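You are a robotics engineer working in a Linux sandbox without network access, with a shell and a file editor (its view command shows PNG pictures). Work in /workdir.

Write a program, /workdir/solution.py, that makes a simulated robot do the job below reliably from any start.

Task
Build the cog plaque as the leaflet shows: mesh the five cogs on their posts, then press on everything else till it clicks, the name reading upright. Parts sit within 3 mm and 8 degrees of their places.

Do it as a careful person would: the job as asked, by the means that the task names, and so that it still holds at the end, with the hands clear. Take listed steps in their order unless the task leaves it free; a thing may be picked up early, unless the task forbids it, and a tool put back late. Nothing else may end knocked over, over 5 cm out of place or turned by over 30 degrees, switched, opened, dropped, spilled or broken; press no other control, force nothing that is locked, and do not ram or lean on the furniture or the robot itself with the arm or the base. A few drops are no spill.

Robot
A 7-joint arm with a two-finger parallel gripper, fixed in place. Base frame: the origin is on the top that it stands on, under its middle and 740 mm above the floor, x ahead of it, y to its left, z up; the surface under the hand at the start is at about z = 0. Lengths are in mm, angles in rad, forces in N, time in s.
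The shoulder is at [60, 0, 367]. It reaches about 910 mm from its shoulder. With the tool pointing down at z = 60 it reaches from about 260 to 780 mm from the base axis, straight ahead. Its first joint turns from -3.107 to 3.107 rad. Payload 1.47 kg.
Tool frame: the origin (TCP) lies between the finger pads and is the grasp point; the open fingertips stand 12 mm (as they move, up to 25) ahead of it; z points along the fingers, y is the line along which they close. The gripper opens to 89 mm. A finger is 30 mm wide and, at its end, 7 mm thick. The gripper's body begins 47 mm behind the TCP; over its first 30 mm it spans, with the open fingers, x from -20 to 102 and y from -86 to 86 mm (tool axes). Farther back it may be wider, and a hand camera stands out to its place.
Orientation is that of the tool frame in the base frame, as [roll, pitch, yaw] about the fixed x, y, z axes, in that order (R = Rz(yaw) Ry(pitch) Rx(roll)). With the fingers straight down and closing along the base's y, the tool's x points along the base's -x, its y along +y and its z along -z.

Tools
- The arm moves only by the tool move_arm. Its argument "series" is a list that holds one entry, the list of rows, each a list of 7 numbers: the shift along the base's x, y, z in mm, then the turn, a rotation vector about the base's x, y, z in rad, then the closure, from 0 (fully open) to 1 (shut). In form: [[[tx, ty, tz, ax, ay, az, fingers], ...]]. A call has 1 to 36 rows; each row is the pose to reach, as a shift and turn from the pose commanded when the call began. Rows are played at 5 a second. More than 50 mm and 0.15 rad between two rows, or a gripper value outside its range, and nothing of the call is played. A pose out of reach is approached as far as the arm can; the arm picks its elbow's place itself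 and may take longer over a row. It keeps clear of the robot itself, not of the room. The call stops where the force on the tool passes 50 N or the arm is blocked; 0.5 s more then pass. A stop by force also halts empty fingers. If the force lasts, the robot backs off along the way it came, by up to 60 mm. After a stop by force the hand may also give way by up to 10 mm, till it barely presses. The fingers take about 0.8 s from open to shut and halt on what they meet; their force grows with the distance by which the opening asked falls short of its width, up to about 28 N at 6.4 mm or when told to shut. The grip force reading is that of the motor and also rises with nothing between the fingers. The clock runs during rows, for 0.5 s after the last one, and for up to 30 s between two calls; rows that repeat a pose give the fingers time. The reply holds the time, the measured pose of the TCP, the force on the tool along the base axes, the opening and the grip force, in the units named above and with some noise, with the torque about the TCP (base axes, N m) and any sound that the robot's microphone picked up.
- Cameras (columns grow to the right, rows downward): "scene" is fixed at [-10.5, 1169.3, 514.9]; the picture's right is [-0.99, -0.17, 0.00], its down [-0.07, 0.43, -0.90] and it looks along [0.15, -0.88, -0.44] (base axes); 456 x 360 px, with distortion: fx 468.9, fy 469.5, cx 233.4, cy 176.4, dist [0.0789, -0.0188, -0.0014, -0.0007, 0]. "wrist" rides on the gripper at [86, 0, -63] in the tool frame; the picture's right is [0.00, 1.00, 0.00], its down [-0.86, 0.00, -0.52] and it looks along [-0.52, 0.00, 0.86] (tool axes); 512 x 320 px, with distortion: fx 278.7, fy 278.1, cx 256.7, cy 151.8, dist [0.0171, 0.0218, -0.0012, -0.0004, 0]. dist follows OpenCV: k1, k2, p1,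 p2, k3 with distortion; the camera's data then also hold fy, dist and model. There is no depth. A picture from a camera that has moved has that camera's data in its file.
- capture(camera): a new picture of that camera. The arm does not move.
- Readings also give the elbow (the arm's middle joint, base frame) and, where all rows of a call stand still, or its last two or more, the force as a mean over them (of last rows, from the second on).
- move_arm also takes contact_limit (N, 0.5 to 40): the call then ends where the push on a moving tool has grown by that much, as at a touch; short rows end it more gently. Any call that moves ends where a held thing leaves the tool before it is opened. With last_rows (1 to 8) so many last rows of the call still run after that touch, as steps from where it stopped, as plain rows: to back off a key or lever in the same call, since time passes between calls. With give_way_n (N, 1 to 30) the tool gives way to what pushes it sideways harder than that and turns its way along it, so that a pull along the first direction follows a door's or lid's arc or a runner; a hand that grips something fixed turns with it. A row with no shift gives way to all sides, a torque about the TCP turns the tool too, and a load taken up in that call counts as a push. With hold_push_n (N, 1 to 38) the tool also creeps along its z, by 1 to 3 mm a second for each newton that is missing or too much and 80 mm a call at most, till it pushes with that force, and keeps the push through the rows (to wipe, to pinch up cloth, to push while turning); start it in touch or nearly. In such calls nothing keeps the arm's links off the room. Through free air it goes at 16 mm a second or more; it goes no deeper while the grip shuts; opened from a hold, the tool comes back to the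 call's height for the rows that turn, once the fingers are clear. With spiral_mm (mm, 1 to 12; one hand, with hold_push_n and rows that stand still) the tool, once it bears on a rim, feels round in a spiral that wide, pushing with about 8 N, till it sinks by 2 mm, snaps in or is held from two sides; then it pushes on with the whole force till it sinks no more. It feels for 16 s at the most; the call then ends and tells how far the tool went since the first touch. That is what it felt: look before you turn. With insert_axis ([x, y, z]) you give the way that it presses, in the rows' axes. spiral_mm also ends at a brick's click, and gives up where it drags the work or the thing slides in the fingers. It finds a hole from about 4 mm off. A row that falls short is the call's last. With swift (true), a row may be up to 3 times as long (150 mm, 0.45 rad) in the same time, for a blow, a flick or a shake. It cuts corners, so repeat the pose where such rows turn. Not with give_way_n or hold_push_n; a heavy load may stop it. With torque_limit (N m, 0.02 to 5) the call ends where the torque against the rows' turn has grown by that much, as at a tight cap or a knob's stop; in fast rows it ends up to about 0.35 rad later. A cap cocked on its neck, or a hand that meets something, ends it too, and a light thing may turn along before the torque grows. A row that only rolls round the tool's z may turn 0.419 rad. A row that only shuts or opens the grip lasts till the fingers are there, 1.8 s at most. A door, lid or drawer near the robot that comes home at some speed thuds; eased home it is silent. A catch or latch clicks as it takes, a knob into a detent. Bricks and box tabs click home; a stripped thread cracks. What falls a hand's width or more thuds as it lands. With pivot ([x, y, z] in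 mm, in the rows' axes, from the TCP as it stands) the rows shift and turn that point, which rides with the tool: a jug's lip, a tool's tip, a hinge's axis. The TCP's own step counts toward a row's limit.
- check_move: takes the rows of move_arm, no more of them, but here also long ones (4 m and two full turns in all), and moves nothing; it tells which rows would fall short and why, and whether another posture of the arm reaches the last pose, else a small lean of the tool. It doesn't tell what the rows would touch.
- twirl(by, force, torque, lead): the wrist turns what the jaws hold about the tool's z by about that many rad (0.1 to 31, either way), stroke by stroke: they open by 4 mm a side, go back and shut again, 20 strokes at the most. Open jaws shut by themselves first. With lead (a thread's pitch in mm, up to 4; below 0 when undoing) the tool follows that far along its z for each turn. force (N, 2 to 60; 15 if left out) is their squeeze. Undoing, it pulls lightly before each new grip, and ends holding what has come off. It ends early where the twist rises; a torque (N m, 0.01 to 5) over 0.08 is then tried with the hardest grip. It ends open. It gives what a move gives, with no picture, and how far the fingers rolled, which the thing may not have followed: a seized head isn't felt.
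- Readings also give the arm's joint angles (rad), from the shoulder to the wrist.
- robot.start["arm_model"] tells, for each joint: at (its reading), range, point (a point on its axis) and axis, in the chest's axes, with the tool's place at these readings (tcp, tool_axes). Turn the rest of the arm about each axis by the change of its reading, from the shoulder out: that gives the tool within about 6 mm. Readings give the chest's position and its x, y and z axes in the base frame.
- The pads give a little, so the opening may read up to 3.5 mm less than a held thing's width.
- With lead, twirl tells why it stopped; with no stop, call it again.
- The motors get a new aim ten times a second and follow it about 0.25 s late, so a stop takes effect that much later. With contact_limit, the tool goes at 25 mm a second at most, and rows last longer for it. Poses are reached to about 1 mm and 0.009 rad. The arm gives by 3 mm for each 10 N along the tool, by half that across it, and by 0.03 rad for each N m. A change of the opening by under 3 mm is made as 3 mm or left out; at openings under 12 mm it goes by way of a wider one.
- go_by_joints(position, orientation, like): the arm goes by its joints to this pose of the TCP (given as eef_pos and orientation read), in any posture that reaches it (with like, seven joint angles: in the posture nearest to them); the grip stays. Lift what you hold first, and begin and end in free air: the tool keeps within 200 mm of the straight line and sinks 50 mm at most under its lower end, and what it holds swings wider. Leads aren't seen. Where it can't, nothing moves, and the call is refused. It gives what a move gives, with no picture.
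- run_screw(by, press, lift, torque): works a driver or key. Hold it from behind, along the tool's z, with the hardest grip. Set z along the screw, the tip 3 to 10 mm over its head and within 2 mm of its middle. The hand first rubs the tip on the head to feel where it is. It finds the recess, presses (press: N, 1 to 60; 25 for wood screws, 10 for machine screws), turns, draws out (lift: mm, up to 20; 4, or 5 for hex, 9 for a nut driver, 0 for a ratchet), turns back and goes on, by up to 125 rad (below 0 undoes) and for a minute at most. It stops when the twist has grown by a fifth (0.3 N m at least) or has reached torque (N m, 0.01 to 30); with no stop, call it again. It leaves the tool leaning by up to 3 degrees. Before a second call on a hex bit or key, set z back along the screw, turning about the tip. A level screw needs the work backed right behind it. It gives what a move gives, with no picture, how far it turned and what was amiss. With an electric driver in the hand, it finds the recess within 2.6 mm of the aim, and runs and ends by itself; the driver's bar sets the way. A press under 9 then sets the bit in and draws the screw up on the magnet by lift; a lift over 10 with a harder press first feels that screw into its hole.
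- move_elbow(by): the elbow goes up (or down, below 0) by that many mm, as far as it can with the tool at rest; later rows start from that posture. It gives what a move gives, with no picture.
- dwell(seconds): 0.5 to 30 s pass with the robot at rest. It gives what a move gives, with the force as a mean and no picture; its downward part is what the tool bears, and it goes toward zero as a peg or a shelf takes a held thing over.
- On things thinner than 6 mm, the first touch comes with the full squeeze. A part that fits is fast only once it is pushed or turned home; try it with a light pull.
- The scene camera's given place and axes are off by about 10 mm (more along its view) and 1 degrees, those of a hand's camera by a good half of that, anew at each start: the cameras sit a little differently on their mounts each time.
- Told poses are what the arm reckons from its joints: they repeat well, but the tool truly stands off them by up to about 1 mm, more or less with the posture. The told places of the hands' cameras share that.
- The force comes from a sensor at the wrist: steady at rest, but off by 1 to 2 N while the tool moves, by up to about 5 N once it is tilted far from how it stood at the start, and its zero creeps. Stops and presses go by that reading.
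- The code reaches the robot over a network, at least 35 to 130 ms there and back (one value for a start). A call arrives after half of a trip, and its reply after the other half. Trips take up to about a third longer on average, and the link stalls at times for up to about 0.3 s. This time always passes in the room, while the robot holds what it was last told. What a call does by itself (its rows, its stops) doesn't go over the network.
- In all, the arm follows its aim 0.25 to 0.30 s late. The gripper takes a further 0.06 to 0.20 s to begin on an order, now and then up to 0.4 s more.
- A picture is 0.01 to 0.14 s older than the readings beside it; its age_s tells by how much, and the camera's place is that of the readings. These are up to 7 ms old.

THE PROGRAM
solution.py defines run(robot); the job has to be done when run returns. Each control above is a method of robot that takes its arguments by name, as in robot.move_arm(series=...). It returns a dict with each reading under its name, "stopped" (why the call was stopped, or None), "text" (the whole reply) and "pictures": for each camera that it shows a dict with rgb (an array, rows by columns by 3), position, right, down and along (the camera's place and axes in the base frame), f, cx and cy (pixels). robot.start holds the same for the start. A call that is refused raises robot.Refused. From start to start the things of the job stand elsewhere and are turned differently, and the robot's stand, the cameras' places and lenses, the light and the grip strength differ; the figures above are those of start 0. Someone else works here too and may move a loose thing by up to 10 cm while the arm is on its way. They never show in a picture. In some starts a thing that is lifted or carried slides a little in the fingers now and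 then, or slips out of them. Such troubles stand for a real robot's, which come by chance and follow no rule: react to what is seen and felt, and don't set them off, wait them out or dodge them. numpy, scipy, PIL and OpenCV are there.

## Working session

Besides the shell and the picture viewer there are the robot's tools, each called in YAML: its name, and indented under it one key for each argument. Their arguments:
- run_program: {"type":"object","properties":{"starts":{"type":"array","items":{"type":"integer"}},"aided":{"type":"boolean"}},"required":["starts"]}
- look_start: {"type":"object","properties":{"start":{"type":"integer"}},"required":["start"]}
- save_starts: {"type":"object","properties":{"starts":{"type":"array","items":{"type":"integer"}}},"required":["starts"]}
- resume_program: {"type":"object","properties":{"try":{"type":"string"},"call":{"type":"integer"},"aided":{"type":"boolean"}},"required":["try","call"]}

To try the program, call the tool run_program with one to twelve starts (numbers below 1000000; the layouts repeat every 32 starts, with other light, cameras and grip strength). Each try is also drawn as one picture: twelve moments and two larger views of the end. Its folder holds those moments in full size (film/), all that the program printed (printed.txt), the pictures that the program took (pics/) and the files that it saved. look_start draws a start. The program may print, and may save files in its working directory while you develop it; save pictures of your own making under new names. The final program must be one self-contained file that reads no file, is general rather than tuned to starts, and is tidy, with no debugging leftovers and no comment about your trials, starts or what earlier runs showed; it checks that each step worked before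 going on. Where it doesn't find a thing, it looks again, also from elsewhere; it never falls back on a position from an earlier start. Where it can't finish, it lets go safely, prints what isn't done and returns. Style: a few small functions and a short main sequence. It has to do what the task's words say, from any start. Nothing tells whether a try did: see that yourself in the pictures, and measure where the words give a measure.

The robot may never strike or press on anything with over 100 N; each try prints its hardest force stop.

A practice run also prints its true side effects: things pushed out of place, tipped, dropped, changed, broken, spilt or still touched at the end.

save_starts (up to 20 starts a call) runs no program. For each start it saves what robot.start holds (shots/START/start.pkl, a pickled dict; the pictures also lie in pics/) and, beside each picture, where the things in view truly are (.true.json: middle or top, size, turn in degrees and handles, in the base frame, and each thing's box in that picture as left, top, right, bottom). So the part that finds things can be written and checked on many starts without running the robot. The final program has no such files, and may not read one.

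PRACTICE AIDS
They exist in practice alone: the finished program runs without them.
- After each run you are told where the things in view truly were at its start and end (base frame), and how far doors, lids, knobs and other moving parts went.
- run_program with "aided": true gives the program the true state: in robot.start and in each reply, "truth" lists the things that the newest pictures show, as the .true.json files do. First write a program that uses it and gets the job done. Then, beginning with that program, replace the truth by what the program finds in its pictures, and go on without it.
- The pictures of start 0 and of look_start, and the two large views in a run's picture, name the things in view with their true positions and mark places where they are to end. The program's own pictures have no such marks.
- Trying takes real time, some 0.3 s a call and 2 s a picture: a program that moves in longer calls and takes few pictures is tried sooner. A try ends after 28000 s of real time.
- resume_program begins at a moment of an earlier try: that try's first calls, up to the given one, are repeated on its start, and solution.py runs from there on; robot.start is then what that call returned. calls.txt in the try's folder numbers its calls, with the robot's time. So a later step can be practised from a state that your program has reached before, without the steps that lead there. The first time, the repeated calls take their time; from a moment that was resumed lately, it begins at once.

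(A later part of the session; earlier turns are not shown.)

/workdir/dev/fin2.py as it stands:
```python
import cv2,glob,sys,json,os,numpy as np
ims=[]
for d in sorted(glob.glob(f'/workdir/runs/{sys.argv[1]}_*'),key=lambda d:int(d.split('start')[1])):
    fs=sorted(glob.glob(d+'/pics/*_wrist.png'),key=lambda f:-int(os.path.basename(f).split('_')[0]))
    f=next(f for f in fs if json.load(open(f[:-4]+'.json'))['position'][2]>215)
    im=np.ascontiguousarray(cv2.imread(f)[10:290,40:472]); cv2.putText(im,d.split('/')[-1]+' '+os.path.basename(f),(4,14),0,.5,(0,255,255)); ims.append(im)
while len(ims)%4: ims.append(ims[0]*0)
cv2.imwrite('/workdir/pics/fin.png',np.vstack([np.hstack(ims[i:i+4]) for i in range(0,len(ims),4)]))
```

View /workdir/pics/fin.png

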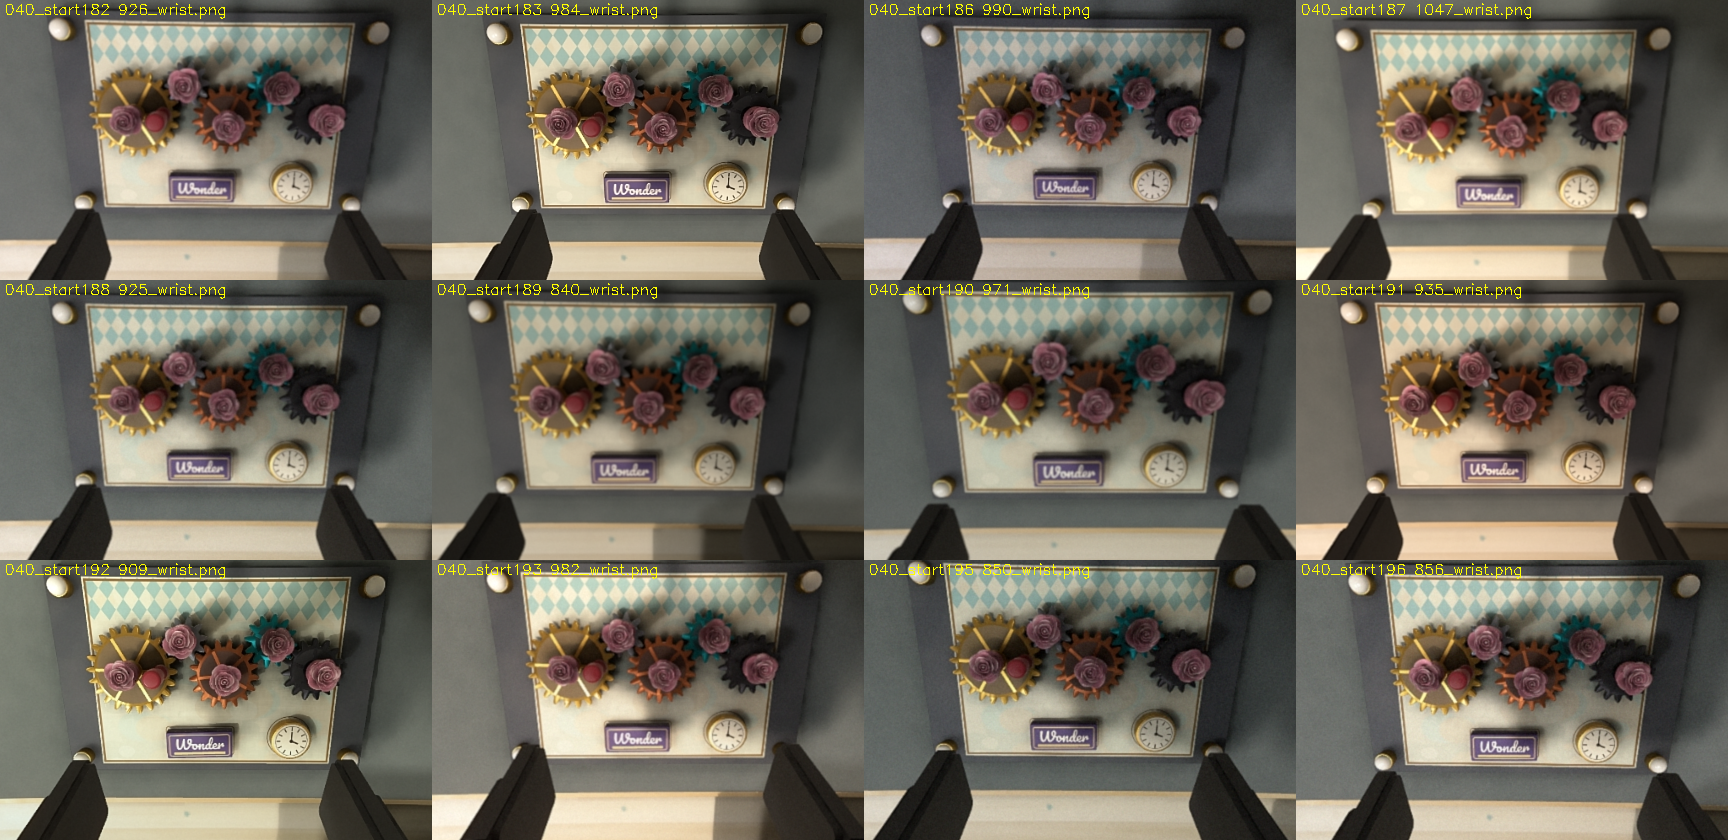

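run_program:
  starts: [197,198,199,200,201,216,217,226]

```text
start 197: the program ran to its end; ended at 1413 s after 923 calls; force stops 0; side effects: none; picture: runs/041_start197/film.png
truly, at the start (base frame, mm): brass cog middle [349.0, 575.0, 15.0], turned -90.0 degrees; steel cog middle [345.0, 749.0, 15.0], turned 76.0 degrees; copper cog middle [264.0, 649.0, 15.0], turned 168.0 degrees; teal cog middle [257.0, 565.0, 15.0], turned -21.0 degrees; iron cog middle [146.0, 748.0, 14.0], turned 144.0 degrees; pink rose cap middle [101.0, 431.0, 9.0], turned -118.0 degrees; pink rose cap middle [391.0, 274.0, 15.0], turned -173.0 degrees; pink rose cap middle [152.0, 673.0, 15.0], turned -148.0 degrees; pink rose cap middle [265.0, -18.0, 9.0], turned 100.0 degrees; pink rose cap middle [6.0, 536.0, 9.0], turned -48.0 degrees; pearl pin middle [418.0, 6.0, 7.0], turned -40.0 degrees; pearl pin middle [327.0, 106.0, 13.0], turned 178.0 degrees; pearl pin middle [337.0, 64.0, 13.0], turned 144.0 degrees; pearl pin middle [421.0, 144.0, 7.0], turned 107.0 degrees; crank knob middle [311.0, -8.0, 10.0], turned -97.0 degrees; clock dial middle [369.0, 194.0, 11.0], turned -31.0 degrees
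truly, at the end (base frame, mm): brass cog middle [285.0, 441.0, 33.0], turned -90.0 degrees; steel cog middle [310.0, 399.0, 33.0], turned -53.0 degrees; copper cog middle [282.0, 367.0, 33.0], turned -158.0 degrees; teal cog middle [309.0, 332.0, 33.0], turned 22.0 degrees; iron cog middle [287.0, 296.0, 33.0], turned -117.0 degrees; pink rose cap middle [282.0, 367.0, 51.0], turned 173.0 degrees; pink rose cap middle [310.0, 398.0, 51.0], turned 136.0 degrees; pink rose cap middle [309.0, 332.0, 51.0], turned -127.0 degrees; pink rose cap middle [286.0, 440.0, 51.0], turned -111.0 degrees; pink rose cap middle [287.0, 297.0, 51.0], turned -29.0 degrees; pearl pin middle [209.0, 257.0, 23.0], turned 144.0 degrees; pearl pin middle [347.0, 490.0, 23.0], turned 171.0 degrees; pearl pin middle [207.0, 489.0, 23.0], turned -161.0 degrees; pearl pin middle [349.0, 258.0, 23.0], turned -57.0 degrees; crank knob middle [285.0, 417.0, 48.0], turned 143.0 degrees; clock dial middle [226.0, 309.0, 25.0], turned -89.0 degrees
Trying again: the brass cog is no longer where it was seen.
All parts are fitted.

start 198: the program ran to its end; ended at 1484 s after 958 calls; force stops 0; side effects: none; picture: runs/041_start198/film.png
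truly, at the start (base frame, mm): brass cog middle [349.0, 475.0, 15.0], turned -90.0 degrees; steel cog middle [263.0, 530.0, 15.0], turned -108.0 degrees; copper cog middle [349.0, 621.0, 15.0], turned -141.0 degrees; teal cog middle [257.0, 465.0, 15.0], turned -21.0 degrees; iron cog middle [151.0, 636.0, 15.0], turned -146.0 degrees; pink rose cap middle [112.0, 395.0, 9.0], turned 59.0 degrees; pink rose cap middle [348.0, 105.0, 15.0], turned -53.0 degrees; pink rose cap middle [90.0, 440.0, 9.0], turned 11.0 degrees; pink rose cap middle [361.0, -9.0, 15.0], turned 176.0 degrees; pink rose cap middle [168.0, 495.0, 15.0], turned -26.0 degrees; pearl pin middle [422.0, -52.0, 7.0], turned 14.0 degrees; pearl pin middle [318.0, -139.0, 7.0], turned 171.0 degrees; pearl pin middle [275.0, 16.0, 13.0], turned -137.0 degrees; pearl pin middle [255.0, -22.0, 13.0], turned -128.0 degrees; crank knob middle [318.0, -5.0, 12.0], turned 135.0 degrees; clock dial middle [285.0, 82.0, 11.0], turned 109.0 degrees
truly, at the end (base frame, mm): brass cog middle [286.0, 341.0, 33.0], turned -90.0 degrees; steel cog middle [311.0, 298.0, 33.0], turned -55.0 degrees; copper cog middle [283.0, 268.0, 33.0], turned -176.0 degrees; teal cog middle [309.0, 232.0, 33.0], turned -77.0 degrees; iron cog middle [287.0, 197.0, 33.0], turned -134.0 degrees; pink rose cap middle [287.0, 197.0, 51.0], turned 93.0 degrees; pink rose cap middle [311.0, 299.0, 51.0], turned -31.0 degrees; pink rose cap middle [284.0, 268.0, 51.0], turned -50.0 degrees; pink rose cap middle [310.0, 232.0, 51.0], turned -91.0 degrees; pink rose cap middle [286.0, 341.0, 51.0], turned 22.0 degrees; pearl pin middle [209.0, 158.0, 23.0], turned -145.0 degrees; pearl pin middle [349.0, 390.0, 23.0], turned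 -4.0 degrees; pearl pin middle [209.0, 390.0, 23.0], turned 170.0 degrees; pearl pin middle [349.0, 158.0, 24.0], turned -84.0 degrees; crank knob middle [287.0, 318.0, 48.0], turned 108.0 degrees; clock dial middle [227.0, 210.0, 25.0], turned -89.0 degrees
Trying again: the move was stopped: the held thing left the tool; the commanded pose is now the measured one.
Trying again: the move was stopped: the held thing left the tool; the commanded pose is now the measured one.
All parts are fitted.

start 199: the program ran to its end; ended at 1312 s after 868 calls; force stops 0; side effects: none; picture: runs/041_start199/film.png
truly, at the start (base frame, mm): brass cog middle [625.0, -349.0, 15.0], turned -180.0 degrees; steel cog middle [772.0, -265.0, 15.0], turned 93.0 degrees; copper cog middle [801.0, -347.0, 15.0], turned 105.0 degrees; teal cog middle [634.0, -249.0, 15.0], turned -85.0 degrees; iron cog middle [783.0, -192.0, 15.0], turned -4.0 degrees; pink rose cap middle [683.0, -183.0, 15.0], turned -34.0 degrees; pink rose cap middle [323.0, -393.0, 15.0], turned 6.0 degrees; pink rose cap middle [535.0, -60.0, 9.0], turned 157.0 degrees; pink rose cap middle [168.0, -305.0, 15.0], turned -85.0 degrees; pink rose cap middle [338.0, -99.0, 9.0], turned 35.0 degrees; pearl pin middle [31.0, -252.0, 7.0], turned 163.0 degrees; pearl pin middle [122.0, -377.0, 13.0], turned 143.0 degrees; pearl pin middle [84.0, -422.0, 7.0], turned -12.0 degrees; pearl pin middle [192.0, -401.0, 13.0], turned 59.0 degrees; crank knob middle [32.0, -318.0, 9.0], turned -130.0 degrees; clock dial middle [227.0, -325.0, 11.0], turned -115.0 degrees
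truly, at the end (base frame, mm): brass cog middle [492.0, -287.0, 33.0], turned -180.0 degrees; steel cog middle [449.0, -312.0, 33.0], turned -27.0 degrees; copper cog middle [419.0, -284.0, 33.0], turned -61.0 degrees; teal cog middle [383.0, -310.0, 33.0], turned -95.0 degrees; iron cog middle [348.0, -288.0, 33.0], turned 77.0 degrees; pink rose cap middle [492.0, -288.0, 51.0], turned -112.0 degrees; pink rose cap middle [383.0, -310.0, 51.0], turned -37.0 degrees; pink rose cap middle [347.0, -288.0, 51.0], turned 75.0 degrees; pink rose cap middle [450.0, -312.0, 51.0], turned -60.0 degrees; pink rose cap middle [419.0, -284.0, 51.0], turned 28.0 degrees; pearl pin middle [309.0, -209.0, 23.0], turned 105.0 degrees; pearl pin middle [541.0, -350.0, 23.0], turned 88.0 degrees; pearl pin middle [541.0, -210.0, 23.0], turned 68.0 degrees; pearl pin middle [309.0, -349.0, 24.0], turned 172.0 degrees; crank knob middle [468.0, -288.0, 48.0], turned -93.0 degrees; clock dial middle [361.0, -227.0, 25.0], turned 179.0 degrees
Trying again: the crank knob does not click.
All parts are fitted.

start 200: the program ran to its end; ended at 1330 s after 828 calls; force stops 0; side effects: none; picture: runs/041_start200/film.png
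truly, at the start (base frame, mm): brass cog middle [625.0, -349.0, 15.0], turned -180.0 degrees; steel cog middle [804.0, -304.0, 15.0], turned -43.0 degrees; copper cog middle [745.0, -415.0, 14.0], turned 155.0 degrees; teal cog middle [631.0, -254.0, 15.0], turned 105.0 degrees; iron cog middle [818.0, -220.0, 13.0], turned 77.0 degrees; pink rose cap middle [533.0, -94.0, 9.0], turned -129.0 degrees; pink rose cap middle [430.0, -392.0, 15.0], turned 177.0 degrees; pink rose cap middle [602.0, -26.0, 9.0], turned -121.0 degrees; pink rose cap middle [177.0, -407.0, 15.0], turned -83.0 degrees; pink rose cap middle [650.0, -140.0, 12.0], turned -5.0 degrees; pearl pin middle [52.0, -419.0, 7.0], turned 16.0 degrees; pearl pin middle [4.0, -255.0, 8.0], turned 28.0 degrees; pearl pin middle [26.0, -380.0, 7.0], turned -155.0 degrees; crank knob middle [55.0, -219.0, 12.0], turned 74.0 degrees; clock dial middle [213.0, -294.0, 11.0], turned -137.0 degrees; name plate middle [381.0, -153.0, 11.0], turned -21.0 degrees
truly, at the end (base frame, mm): brass cog middle [492.0, -286.0, 33.0], turned 179.0 degrees; steel cog middle [449.0, -311.0, 33.0], turned -171.0 degrees; copper cog middle [418.0, -283.0, 33.0], turned 167.0 degrees; teal cog middle [383.0, -309.0, 33.0], turned 125.0 degrees; iron cog middle [347.0, -288.0, 33.0], turned -122.0 degrees; pink rose cap middle [449.0, -312.0, 51.0], turned -166.0 degrees; pink rose cap middle [382.0, -309.0, 51.0], turned 55.0 degrees; pink rose cap middle [348.0, -288.0, 51.0], turned -116.0 degrees; pink rose cap middle [491.0, -286.0, 51.0], turned 26.0 degrees; pink rose cap middle [418.0, -283.0, 51.0], turned 50.0 degrees; pearl pin middle [309.0, -209.0, 23.0], turned 105.0 degrees; pearl pin middle [309.0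, -349.0, 23.0], turned 125.0 degrees; pearl pin middle [541.0, -348.0, 23.0], turned 132.0 degrees; pearl pin middle [541.0, -208.0, 23.0], turned -134.0 degrees; crank knob middle [468.0, -286.0, 48.0], turned 103.0 degrees; clock dial middle [361.0, -227.0, 25.0], turned 180.0 degrees
All parts are fitted.

start 201: the program ran to its end; ended at 1363 s after 874 calls; force stops 0; side effects: none; picture: runs/041_start201/film.png
truly, at the start (base frame, mm): brass cog middle [625.0, -349.0, 15.0], turned 180.0 degrees; steel cog middle [678.0, -270.0, 15.0], turned 116.0 degrees; copper cog middle [809.0, -177.0, 14.0], turned 87.0 degrees; teal cog middle [615.0, -257.0, 15.0], turned -111.0 degrees; iron cog middle [777.0, -264.0, 15.0], turned 126.0 degrees; pink rose cap middle [689.0, -213.0, 15.0], turned 177.0 degrees; pink rose cap middle [230.0, -371.0, 15.0], turned 126.0 degrees; pink rose cap middle [543.0, -67.0, 9.0], turned 9.0 degrees; pink rose cap middle [128.0, -306.0, 15.0], turned 95.0 degrees; pink rose cap middle [639.0, -41.0, 9.0], turned 97.0 degrees; pearl pin middle [109.0, -213.0, 13.0], turned 100.0 degrees; pearl pin middle [30.0, -265.0, 7.0], turned -88.0 degrees; pearl pin middle [182.0, -451.0, 7.0], turned -170.0 degrees; pearl pin middle [103.0, -383.0, 13.0], turned -91.0 degrees; crank knob middle [197.0, -433.0, 6.0], turned 85.0 degrees; clock dial middle [233.0, -314.0, 11.0], turned -152.0 degrees
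truly, at the end (base frame, mm): brass cog middle [492.0, -287.0, 33.0], turned -178.0 degrees; steel cog middle [449.0, -311.0, 33.0], turned 106.0 degrees; copper cog middle [418.0, -283.0, 33.0], turned 70.0 degrees; teal cog middle [383.0, -310.0, 33.0], turned 168.0 degrees; iron cog middle [347.0, -288.0, 33.0], turned -112.0 degrees; pink rose cap middle [449.0, -312.0, 51.0], turned -170.0 degrees; pink rose cap middle [491.0, -287.0, 51.0], turned 142.0 degrees; pink rose cap middle [419.0, -284.0, 51.0], turned -109.0 degrees; pink rose cap middle [382.0, -310.0, 51.0], turned 179.0 degrees; pink rose cap middle [347.0, -287.0, 51.0], turned 7.0 degrees; pearl pin middle [309.0, -208.0, 23.0], turned -159.0 degrees; pearl pin middle [541.0, -209.0, 24.0], turned 63.0 degrees; pearl pin middle [309.0, -348.0, 24.0], turned 64.0 degrees; pearl pin middle [540.0, -349.0, 23.0], turned 29.0 degrees; crank knob middle [468.0, -288.0, 48.0], turned -144.0 degrees; clock dial middle [361.0, -227.0, 25.0], turned -180.0 degrees
Trying again: the steel cog is no longer where it was seen.
All parts are fitted.

start 216: the program ran to its end; ended at 1311 s after 802 calls; force stops 0; side effects: none; picture: runs/041_start216/film.png
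truly, at the start (base frame, mm): brass cog middle [689.0, 195.0, 15.0], turned -135.0 degrees; steel cog middle [834.0, 302.0, 15.0], turned 72.0 degrees; copper cog middle [767.0, 258.0, 15.0], turned -89.0 degrees; teal cog middle [632.0, 254.0, 15.0], turned 158.0 degrees; iron cog middle [704.0, 324.0, 15.0], turned 155.0 degrees; pink rose cap middle [633.0, 362.0, 15.0], turned 93.0 degrees; pink rose cap middle [345.0, -11.0, 15.0], turned 140.0 degrees; pink rose cap middle [388.0, 230.0, 9.0], turned -34.0 degrees; pink rose cap middle [326.0, -245.0, 15.0], turned -36.0 degrees; pink rose cap middle [373.0, 177.0, 9.0], turned -65.0 degrees; pearl pin middle [536.0, -167.0, 8.0], turned 5.0 degrees; pearl pin middle [320.0, -52.0, 13.0], turned -123.0 degrees; pearl pin middle [353.0, -151.0, 13.0], turned -50.0 degrees; crank knob middle [296.0, -109.0, 12.0], turned 143.0 degrees; clock dial middle [392.0, -57.0, 11.0], turned -15.0 degrees; name plate middle [264.0, -62.0, 11.0], turned 123.0 degrees
truly, at the end (base frame, mm): brass cog middle [552.0, 144.0, 33.0], turned -132.0 degrees; steel cog middle [539.0, 97.0, 33.0], turned 120.0 degrees; copper cog middle [497.0, 95.0, 33.0], turned 135.0 degrees; teal cog middle [490.0, 52.0, 33.0], turned -171.0 degrees; iron cog middle [450.0, 42.0, 33.0], turned -117.0 degrees; pink rose cap middle [551.0, 145.0, 51.0], turned 40.0 degrees; pink rose cap middle [491.0, 51.0, 51.0], turned -165.0 degrees; pink rose cap middle [498.0, 96.0, 51.0], turned -7.0 degrees; pink rose cap middle [539.0, 98.0, 51.0], turned -5.0 degrees; pink rose cap middle [451.0, 42.0, 51.0], turned -130.0 degrees; pearl pin middle [630.0, 135.0, 23.0], turned -102.0 degrees; pearl pin middle [466.0, -29.0, 23.0], turned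 -130.0 degrees; pearl pin middle [367.0, 71.0, 23.0], turned -143.0 degrees; pearl pin middle [531.0, 234.0, 23.0], turned -172.0 degrees; crank knob middle [536.0, 127.0, 48.0], turned 129.0 degrees; clock dial middle [417.0, 95.0, 25.0], turned -134.0 degrees
Trying again: the brass cog is no longer where it was seen.
All parts are fitted.

start 217: the program ran to its end; ended at 1288 s after 828 calls; force stops 0; side effects: none; picture: runs/041_start217/film.png
truly, at the start (base frame, mm): brass cog middle [349.0, 475.0, 15.0], turned -90.0 degrees; steel cog middle [284.0, 570.0, 15.0], turned 179.0 degrees; copper cog middle [341.0, 641.0, 15.0], turned 0.0 degrees; teal cog middle [262.0, 496.0, 15.0], turned -108.0 degrees; iron cog middle [180.0, 650.0, 15.0], turned -36.0 degrees; pink rose cap middle [134.0, 526.0, 9.0], turned 177.0 degrees; pink rose cap middle [407.0, 189.0, 15.0], turned 9.0 degrees; pink rose cap middle [88.0, 490.0, 9.0], turned 158.0 degrees; pink rose cap middle [370.0, -91.0, 16.0], turned 70.0 degrees; pink rose cap middle [152.0, 474.0, 15.0], turned -97.0 degrees; pearl pin middle [340.0, -22.0, 13.0], turned -82.0 degrees; pearl pin middle [249.0, -70.0, 21.0], turned -90.0 degrees; pearl pin middle [407.0, 4.0, 13.0], turned 94.0 degrees; pearl pin middle [282.0, -40.0, 13.0], turned 29.0 degrees; clock dial middle [315.0, 60.0, 11.0], turned -144.0 degrees; name plate middle [219.0, 75.0, 11.0], turned -90.0 degrees
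truly, at the end (base frame, mm): brass cog middle [286.0, 342.0, 33.0], turned -89.0 degrees; steel cog middle [311.0, 299.0, 33.0], turned -153.0 degrees; copper cog middle [283.0, 268.0, 33.0], turned -56.0 degrees; teal cog middle [309.0, 233.0, 33.0], turned 148.0 degrees; iron cog middle [288.0, 198.0, 33.0], turned 25.0 degrees; pink rose cap middle [283.0, 269.0, 51.0], turned 99.0 degrees; pink rose cap middle [286.0, 341.0, 51.0], turned 139.0 degrees; pink rose cap middle [311.0, 299.0, 51.0], turned 126.0 degrees; pink rose cap middle [288.0, 197.0, 51.0], turned -165.0 degrees; pink rose cap middle [310.0, 233.0, 51.0], turned -85.0 degrees; pearl pin middle [209.0, 159.0, 24.0], turned -50.0 degrees; pearl pin middle [208.0, 391.0, 23.0], turned 60.0 degrees; pearl pin middle [349.0, 159.0, 24.0], turned -148.0 degrees; pearl pin middle [348.0, 392.0, 24.0], turned 158.0 degrees; crank knob middle [287.0, 318.0, 48.0], turned 169.0 degrees; clock dial middle [227.0, 211.0, 25.0], turned -90.0 degrees
All parts are fitted.

start 226: the program ran to its end; ended at 1273 s after 828 calls; force stops 0; side effects: none; picture: runs/041_start226/film.png
truly, at the start (base frame, mm): brass cog middle [637.0, -354.0, 15.0], turned 88.0 degrees; steel cog middle [819.0, -286.0, 12.0], turned 68.0 degrees; copper cog middle [792.0, -388.0, 15.0], turned -79.0 degrees; teal cog middle [615.0, -257.0, 15.0], turned -111.0 degrees; iron cog middle [757.0, -158.0, 15.0], turned 49.0 degrees; pink rose cap middle [561.0, -77.0, 9.0], turned -132.0 degrees; pink rose cap middle [343.0, -395.0, 15.0], turned -24.0 degrees; pink rose cap middle [500.0, -157.0, 15.0], turned 163.0 degrees; pink rose cap middle [122.0, -388.0, 15.0], turned -159.0 degrees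; pink rose cap middle [458.0, -156.0, 15.0], turned -11.0 degrees; pearl pin middle [141.0, -339.0, 13.0], turned 35.0 degrees; pearl pin middle [104.0, -465.0, 8.0], turned 45.0 degrees; pearl pin middle [158.0, -293.0, 13.0], turned -69.0 degrees; clock dial middle [204.0, -281.0, 11.0], turned 72.0 degrees; name plate middle [378.0, -133.0, 9.0], turned -104.0 degrees; cog plaque leaflet middle [450.0, -533.0, 133.0], turned -180.0 degrees
truly, at the end (base frame, mm): brass cog middle [492.0, -287.0, 33.0], turned -180.0 degrees; steel cog middle [449.0, -311.0, 33.0], turned 69.0 degrees; copper cog middle [419.0, -283.0, 33.0], turned -79.0 degrees; teal cog middle [382.0, -309.0, 33.0], turned -166.0 degrees; iron cog middle [348.0, -287.0, 33.0], turned -56.0 degrees; pink rose cap middle [348.0, -287.0, 51.0], turned -123.0 degrees; pink rose cap middle [449.0, -311.0, 51.0], turned -1.0 degrees; pink rose cap middle [382.0, -310.0, 51.0], turned -179.0 degrees; pink rose cap middle [418.0, -284.0, 51.0], turned -173.0 degrees; pink rose cap middle [492.0, -286.0, 51.0], turned -24.0 degrees; pearl pin middle [541.0, -209.0, 23.0], turned 71.0 degrees; pearl pin middle [309.0, -208.0, 23.0], turned 58.0 degrees; pearl pin middle [308.0, -348.0, 23.0], turned 172.0 degrees; pearl pin middle [540.0, -349.0, 23.0], turned 27.0 degrees; crank knob middle [468.0, -287.0, 48.0], turned 68.0 degrees; clock dial middle [361.0, -226.0, 25.0], turned -180.0 degrees
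All parts are fitted.
```

```bash
cd /workdir && python3 dev/fin2.py 041 && for d in runs/039_* runs/040_* runs/041_*; do grep -H "Trying" $d/printed.txt | sed 's#runs/##; s#/printed.txt##' ; done; echo; cmp solution.py dev/final_038.py && echo unchanged; grep -nE "open\(|imwrite|pickle|truth|\.npy|start [0-9]|TODO|DEBUG|log\(" solution.py | head -20; grep -n "^import\|^from" solution.py; sed -n '/^def run(/,$p' solution.py
```

```text
039_start171:Trying again: the move was stopped: the held thing left the tool; the commanded pose is now the measured one.
039_start175:Trying again: the teal cog is no longer where it was seen.
039_start177:Trying again: the brass cog is no longer where it was seen.
039_start177:Trying again: the move was stopped: the held thing left the tool; the commanded pose is now the measured one.
039_start178:Trying again: the move was stopped: the held thing left the tool; the commanded pose is now the measured one.
039_start178:Trying again: the move was stopped: the held thing left the tool; the commanded pose is now the measured one.
040_start183:Trying again: the rose cap is no longer where it was seen.
040_start183:Trying again: the fingers did not get round the name plate.
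040_start186:Trying again: the brass cog is no longer where it was seen.
040_start186:Trying again: the fingers did not get round the pearl pin.
040_start186:Trying again: the fingers did not get round the pearl pin.
040_start187:Trying again: the copper cog has slipped out.
040_start187:Trying again: the move was stopped: the held thing left the tool; the commanded pose is now the measured one.
040_start190:Trying again: the copper cog has slipped out.
040_start190:Trying again: the teal cog is no longer where it was seen.
040_start190:Trying again: the move was stopped: the held thing left the tool; the commanded pose is now the measured one.
040_start192:Trying again: the name plate is no longer where it was seen.
040_start193:Trying again: the name plate cannot be gripped.
040_start196:Trying again: the move was stopped: the held thing left the tool; the commanded pose is now the measured one.
041_start197:Trying again: the brass cog is no longer where it was seen.
041_start198:Trying again: the move was stopped: the held thing left the tool; the commanded pose is now the measured one.
041_start198:Trying again: the move was stopped: the held thing left the tool; the commanded pose is now the measured one.
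041_start199:Trying again: the crank knob does not click.
041_start201:Trying again: the steel cog is no longer where it was seen.
041_start216:Trying again: the brass cog is no longer where it was seen.

unchanged
188:    level = np.log(red + 25)
196:    level = np.log(rgb[..., 0] + 25)
198:    model = blur(np.log(FACE + 25), 0.6 * step / FACE_STEP)
396:            level = np.log(rgb.mean(2) + 25)
551:    level = np.log(blur(rgb, 0.7) + 8)
1134:    return np.array([np.where(shot.sees(at), np.log(sample(shot.rgb, at).mean(2) + 10), np.nan) for shot, at in zip(shots, pixels)])
7:from contextlib import suppress
8:from copy import copy
9:from dataclasses import dataclass, replace
10:from functools import cache
11:from itertools import product
13:import cv2
14:import numpy as np
15:from scipy import ndimage
16:from scipy.linalg import block_diag
17:from scipy.optimize import least_squares
18:from scipy.spatial.transform import Rotation
def run(robot):
    cell = Cell(robot)
    try:
        get_bearings(cell)
        survey(cell)
        for _ in range(4):
            if len(cell.fitted) < len(STEPS):
                build(cell)
                inspect(cell)
        for kind, place in cell.fitted:
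            if kind in (KNOB, DIAL) and not straighten(cell, kind, place):
                print(f"Not done: the {kind.name} does not point as in the leaflet.")
    except MISHAPS as trouble:
        print(f"Stopped: {trouble}.")
        free_hand(cell)
        cell.arm.line(shifted(cell.arm.pose, Z * 60))
    undone = [kind.name for kind, place in STEPS if (kind, place) not in cell.fitted]
    print(f"Not fitted: {', '.join(undone)}." if undone else "All parts are fitted.")
```

View /workdir/pics/fin.png

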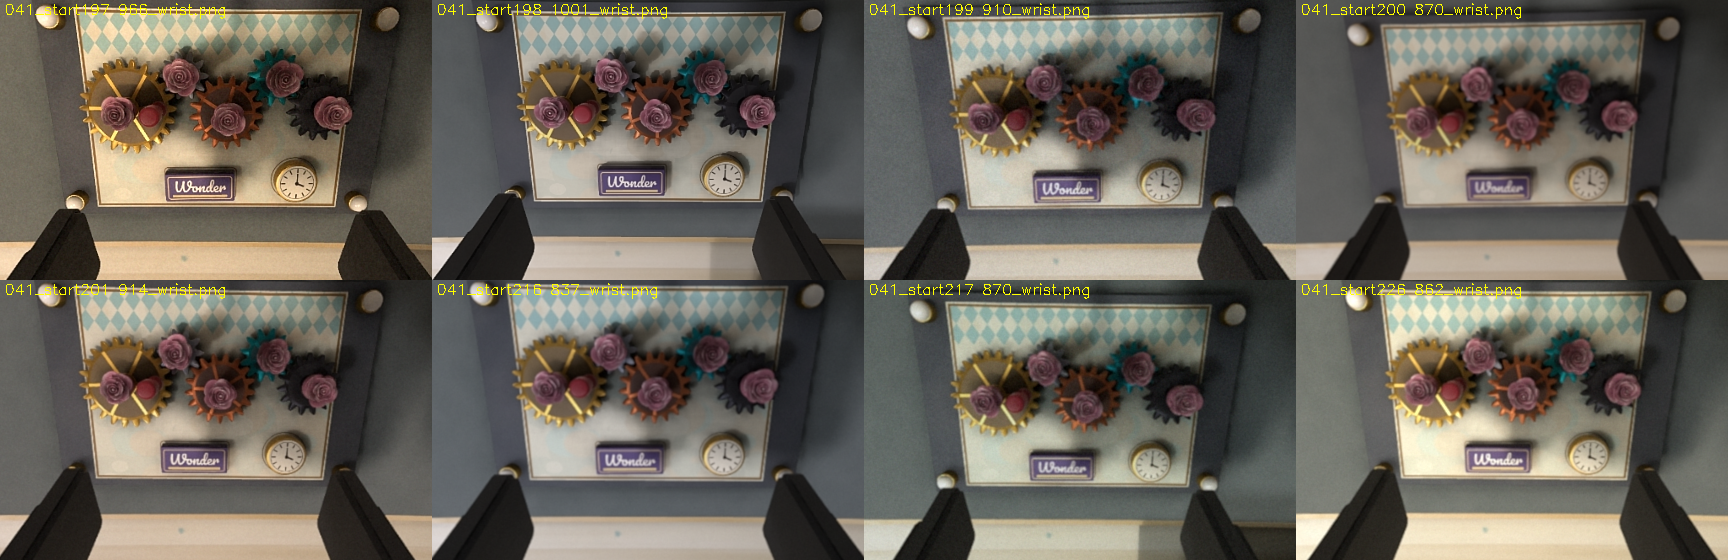

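```bash
cd /workdir && ls runs/041_start199 && head -c 600 runs/041_start199/calls.txt && echo ... && for d in runs/039_* runs/040_* runs/041_*; do echo "$(basename $d) click-lines: $(grep -ci click $d/calls.txt) thud-lines: $(grep -ci thud $d/calls.txt)"; done; grep -n -i "click" solution.py
```

```text
calls.txt
film
film.png
pics
printed.txt
solution.py
1 2.1 s move_arm
2 4.0 s go_by_joints
3 5.0 s dwell
4 5.1 s capture
5 7.4 s move_arm
6 8.6 s go_by_joints
7 9.7 s dwell
8 9.7 s capture
9 11.1 s go_by_joints
10 12.1 s dwell
11 12.2 s capture
12 14.5 s go_by_joints
13 15.5 s dwell
14 15.6 s capture
15 18.3 s go_by_joints
16 19.3 s dwell
17 19.4 s capture
18 23.9 s go_by_joints
19 25.0 s dwell
20 25.0 s capture
21 31.6 s go_by_joints
22 32.6 s dwell
23 32.7 s capture
24 37.3 s go_by_joints
25 38.3 s dwell
26 38.3 s capture
27 40.5 s move_arm
28 42.4 s go_by_joints
29 43.5 s dwell
30 43.5 s capture
31 46.3 s go_by_joints
32 47.3 s dwell
33 47.4 ...
039_start170 click-lines: 0 thud-lines: 0
039_start171 click-lines: 0 thud-lines: 0
039_start172 click-lines: 0 thud-lines: 0
039_start173 click-lines: 0 thud-lines: 0
039_start174 click-lines: 0 thud-lines: 0
039_start175 click-lines: 0 thud-lines: 0
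039_start176 click-lines: 0 thud-lines: 0
039_start177 click-lines: 0 thud-lines: 0
039_start178 click-lines: 0 thud-lines: 0
039_start179 click-lines: 0 thud-lines: 0
039_start180 click-lines: 0 thud-lines: 0
039_start181 click-lines: 0 thud-lines: 0
040_start182 click-lines: 0 thud-lines: 0
040_start183 click-lines: 0 thud-lines: 0
040_start186 click-lines: 0 thud-lines: 0
040_start187 click-lines: 0 thud-lines: 0
040_start188 click-lines: 0 thud-lines: 0
040_start189 click-lines: 0 thud-lines: 0
040_start190 click-lines: 0 thud-lines: 0
040_start191 click-lines: 0 thud-lines: 0
040_start192 click-lines: 0 thud-lines: 0
040_start193 click-lines: 0 thud-lines: 0
040_start195 click-lines: 0 thud-lines: 0
040_start196 click-lines: 0 thud-lines: 0
041_start197 click-lines: 0 thud-lines: 0
041_start198 click-lines: 0 thud-lines: 0
041_start199 click-lines: 0 thud-lines: 0
041_start200 click-lines: 0 thud-lines: 0
041_start201 click-lines: 0 thud-lines: 0
041_start216 click-lines: 0 thud-lines: 0
041_start217 click-lines: 0 thud-lines: 0
041_start226 click-lines: 0 thud-lines: 0
823:        self.mount, self.closure, self.clicks = np.eye(4), 0.0, 0
832:        self.clicks += ("snap" in heard or "click" in heard) - ("pop" in heard)
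1636:    arm, clicks = cell.arm, cell.arm.clicks
1643:        if arm.clicks > clicks or holds(arm, cell.grip) and beside < 4.5 and above < seat.rise - 2.3:
1675:def push_till_click(cell, forces, clicks, **options):
1676:    """Push ever harder until a further click is heard, then ease off."""
1678:        if cell.arm.clicks <= clicks:
1683:def press(cell, seat, part, clicks):
1692:    push_till_click(cell, (8, 14, 20, 26, 33), clicks, give_way_n=1)
1694:    if arm.clicks <= clicks:
1695:        raise Trouble(f"the {kind.name} does not click")
1700:    arm, kind, clicks = cell.arm, seat.kind, cell.arm.clicks
1705:        push_till_click(cell, (12, 18), clicks)
1709:    elif arm.clicks <= clicks:
1710:        press(cell, seat, part, clicks)
```

```bash
cd /workdir && sed -n '1670,1824p' solution.py
```

```text
    if scores[0] < max(least * kind.least, max(scores) - 0.1):
        raise Trouble(f"the {kind.name} does not stand in its place")
    return fits[0]


def push_till_click(cell, forces, clicks, **options):
    """Push ever harder until a further click is heard, then ease off."""
    for force in forces:
        if cell.arm.clicks <= clicks:
            push(cell, force, **options)
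    cell.arm.line(shifted(cell.arm.pose, Z * max(0.3 * cell.arm.force[2], 0)))


def press(cell, seat, part, clicks):
    """Press a part that stands in its seat home with the shut fingertips, which give way sideways so that the push is straight."""
    arm, kind = cell.arm, seat.kind
    T, joints = touch_landing(cell, apply(cell.plaque @ seat.pose, Z * kind.shape.levels[-1]), cell.obstacles(but=part))
    arm.fingers(0)
    cell.travel(shifted(T, Z * 35), joints)
    seen_in_seat(cell, seat, part, 0.8)
    arm.line(shifted(T, Z * 10))
    arm.line(shifted(T, -Z * 4), step=3, contact_limit=3)
    push_till_click(cell, (8, 14, 20, 26, 33), clicks, give_way_n=1)
    arm.line(shifted(arm.pose, Z * 35), step=12)
    if arm.clicks <= clicks:
        raise Trouble(f"the {kind.name} does not click")


def seat_part(cell, seat):
    """Fit the held part. Returns it, with its pose on the plaque."""
    arm, kind, clicks = cell.arm, seat.kind, cell.arm.clicks
    engage(cell, seat)
    if kind.teeth:
        mesh(cell, seat)
    elif kind is not PIN:
        push_till_click(cell, (12, 18), clicks)
    part = let_go(cell)
    if kind.teeth:
        part.pose = seen_in_seat(cell, seat, part, 0.5, (0, 5))
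    elif arm.clicks <= clicks:
        press(cell, seat, part, clicks)
    cell.loose.remove(part)
    return Part(kind, pose(seat.pose[:3, 3], Z * yaw_of(inv(cell.plaque) @ part.pose)))


def twist(cell, handle, axis, angle):
    """Take a fitted part and turn it about an upright axis."""
    arm, part, blocks = cell.arm, Part(handle.kind, cell.plaque @ handle.pose), cell.obstacles(but=handle)
    turns = np.array([pose(axis, Z * angle * share) @ pose(-axis) for share in np.linspace(0, 1, 12)])
    for grip in sorted(firm_grips(part, blocks, True), key=lambda grip: grip.cost):
        T = part.pose @ grip.pose
        if clearance(carried(turns @ T, hand_balls(grip.width + 6)), blocks).min() > 0:
            joints = cell.posture([T @ pose(-Z * APPROACH), T, turns[-1] @ T], blocks)
            if joints is not None:
                grasp(cell, part, grip, joints)
                arm.play(turns @ arm.pose, contact_limit=15)
                return release(arm)
    raise Trouble(f"the {part.kind.name} cannot be gripped")


# ---------------------------------------------------------------- the job

STEPS = ([(kind, kind.post) for kind in COGS] + [(KNOB, BRASS.post)] + [(CAP, kind.post) for kind in COGS]
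         + [(PIN, hole) for hole in HOLES] + [(DIAL, DIAL_AT), (NAME, NAME_AT)])
ANY_TURN, NO_TURN = rad(np.arange(0, 360, 10)), np.zeros(1)


def cog_seat(cell, kind):
    """A cog's seat, with its teeth turned to fall between those of the cog before it."""
    if kind is BRASS:
        return Seat(kind, pose([*kind.post, COG_SEAT]), NO_TURN, POST_TOP - COG_SEAT)
    before = cell.fitted[STEPS[COGS.index(kind) - 1]]
    x, y = np.subtract(kind.post, before.kind.post)
    line = np.arctan2(y, x)
    turn = line + np.pi - (np.pi - before.kind.teeth * (line - yaw_of(before.pose))) / kind.teeth
    return Seat(kind, pose([*kind.post, COG_SEAT], Z * turn), np.arange(kind.teeth) * 2 * np.pi / kind.teeth, POST_TOP - COG_SEAT)


def seat_for(cell, kind, place):
    if kind.teeth:
        return cog_seat(cell, kind)
    if kind is KNOB:
        brass = cell.fitted[BRASS, place]
        read_turn(cell, brass)
        return Seat(kind, brass.pose @ KNOB_ON_BRASS, ANY_TURN, CRANK_TOP - KNOB_ON_BRASS[2, 3], 1)
    if kind is CAP:
        return Seat(kind, pose([*place, CAP_SEAT]), ANY_TURN, POST_TOP - CAP_SEAT)
    if kind is PIN:
        return Seat(kind, pose([*place, -PIN_SHANK]), ANY_TURN, PIN_SHANK, 4, rad(11))
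    return Seat(kind, pose([*place, 0]), NO_TURN, PEG_TOP)


def install(cell, kind, place):
    """Fit one part, setting it down and taking it anew where its grip does not serve or something goes wrong."""
    for _ in range(6):
        try:
            seat = seat_for(cell, kind, place)
            part = locate(cell, kind)
            if part is None:
                return print(f"No loose {kind.name} is found.")
            part.setbacks += 1
            grip, joints, direct = choose_grip(cell, part, seat)
            pick(cell, part, grip, joints)
            if direct:
                cell.fitted[kind, place] = seat_part(cell, seat)
                return None
            cell.held.setbacks -= 2
            set_down(cell)
        except MISHAPS as trouble:
            print(f"Trying again: {trouble}.")
            free_hand(cell)
    return print(f"The {kind.name} is left for later.")


def straighten(cell, kind, place):
    """Turn the crank or the dial, which spin on their posts, until it points as in the leaflet. Returns whether it does."""
    handle, part = cell.fitted[kind, place], cell.fitted[BRASS if kind is KNOB else kind, place]
    for _ in range(8):
        try:
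            off = read_turn(cell, part)
            if kind is KNOB:
                handle.pose = part.pose @ KNOB_ON_BRASS
            if abs(off) < rad(3.5):
                return True
            twist(cell, handle, apply(cell.plaque, [*place, 0]), -np.clip(off, -0.8, 0.8))
        except MISHAPS as trouble:
            print(f"Trying again: {trouble}.")
    return False


def shows(shot, kind, T):
    """Whether a picture shows a part at a pose, and the name plate with its name upright."""
    fit = refine(kind, [shot], T, [1, 1, 0.5, 0.005, 0.005, 0.05], 2.5)
    return agreement(kind, [shot], fit) > 0.6 * kind.least and not (kind is NAME and underline([shot], fit))


def inspect(cell):
    """Look over the plaque from well above it, and count the pressed-on parts that are not in their places as loose again."""
    cell.arm.fingers(FULL_GAP)
    overview = cell.look(cell.plaque[:3, 3], 230, yaw_of(cell.plaque) + np.pi / 2, rad(15))
    for step, part in list(cell.fitted.items()):
        kind, T = part.kind, cell.plaque @ part.pose
        if not (kind.teeth or shows(overview, kind, T) or shows(top_view(cell, T[:3, 3]), kind, T)):
            del cell.fitted[step]
            cell.loose.append(Part(kind, T))


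def build(cell):
    """Go through the steps that are still open. Nothing is pressed on before all the cogs are in."""
    for kind, place in [step for step in STEPS if step not in cell.fitted]:
        install(cell, kind, place)
        if kind.teeth and (kind, place) not in cell.fitted:
            return
        if kind is KNOB and (kind, place) in cell.fitted:
            straighten(cell, kind, place)
```

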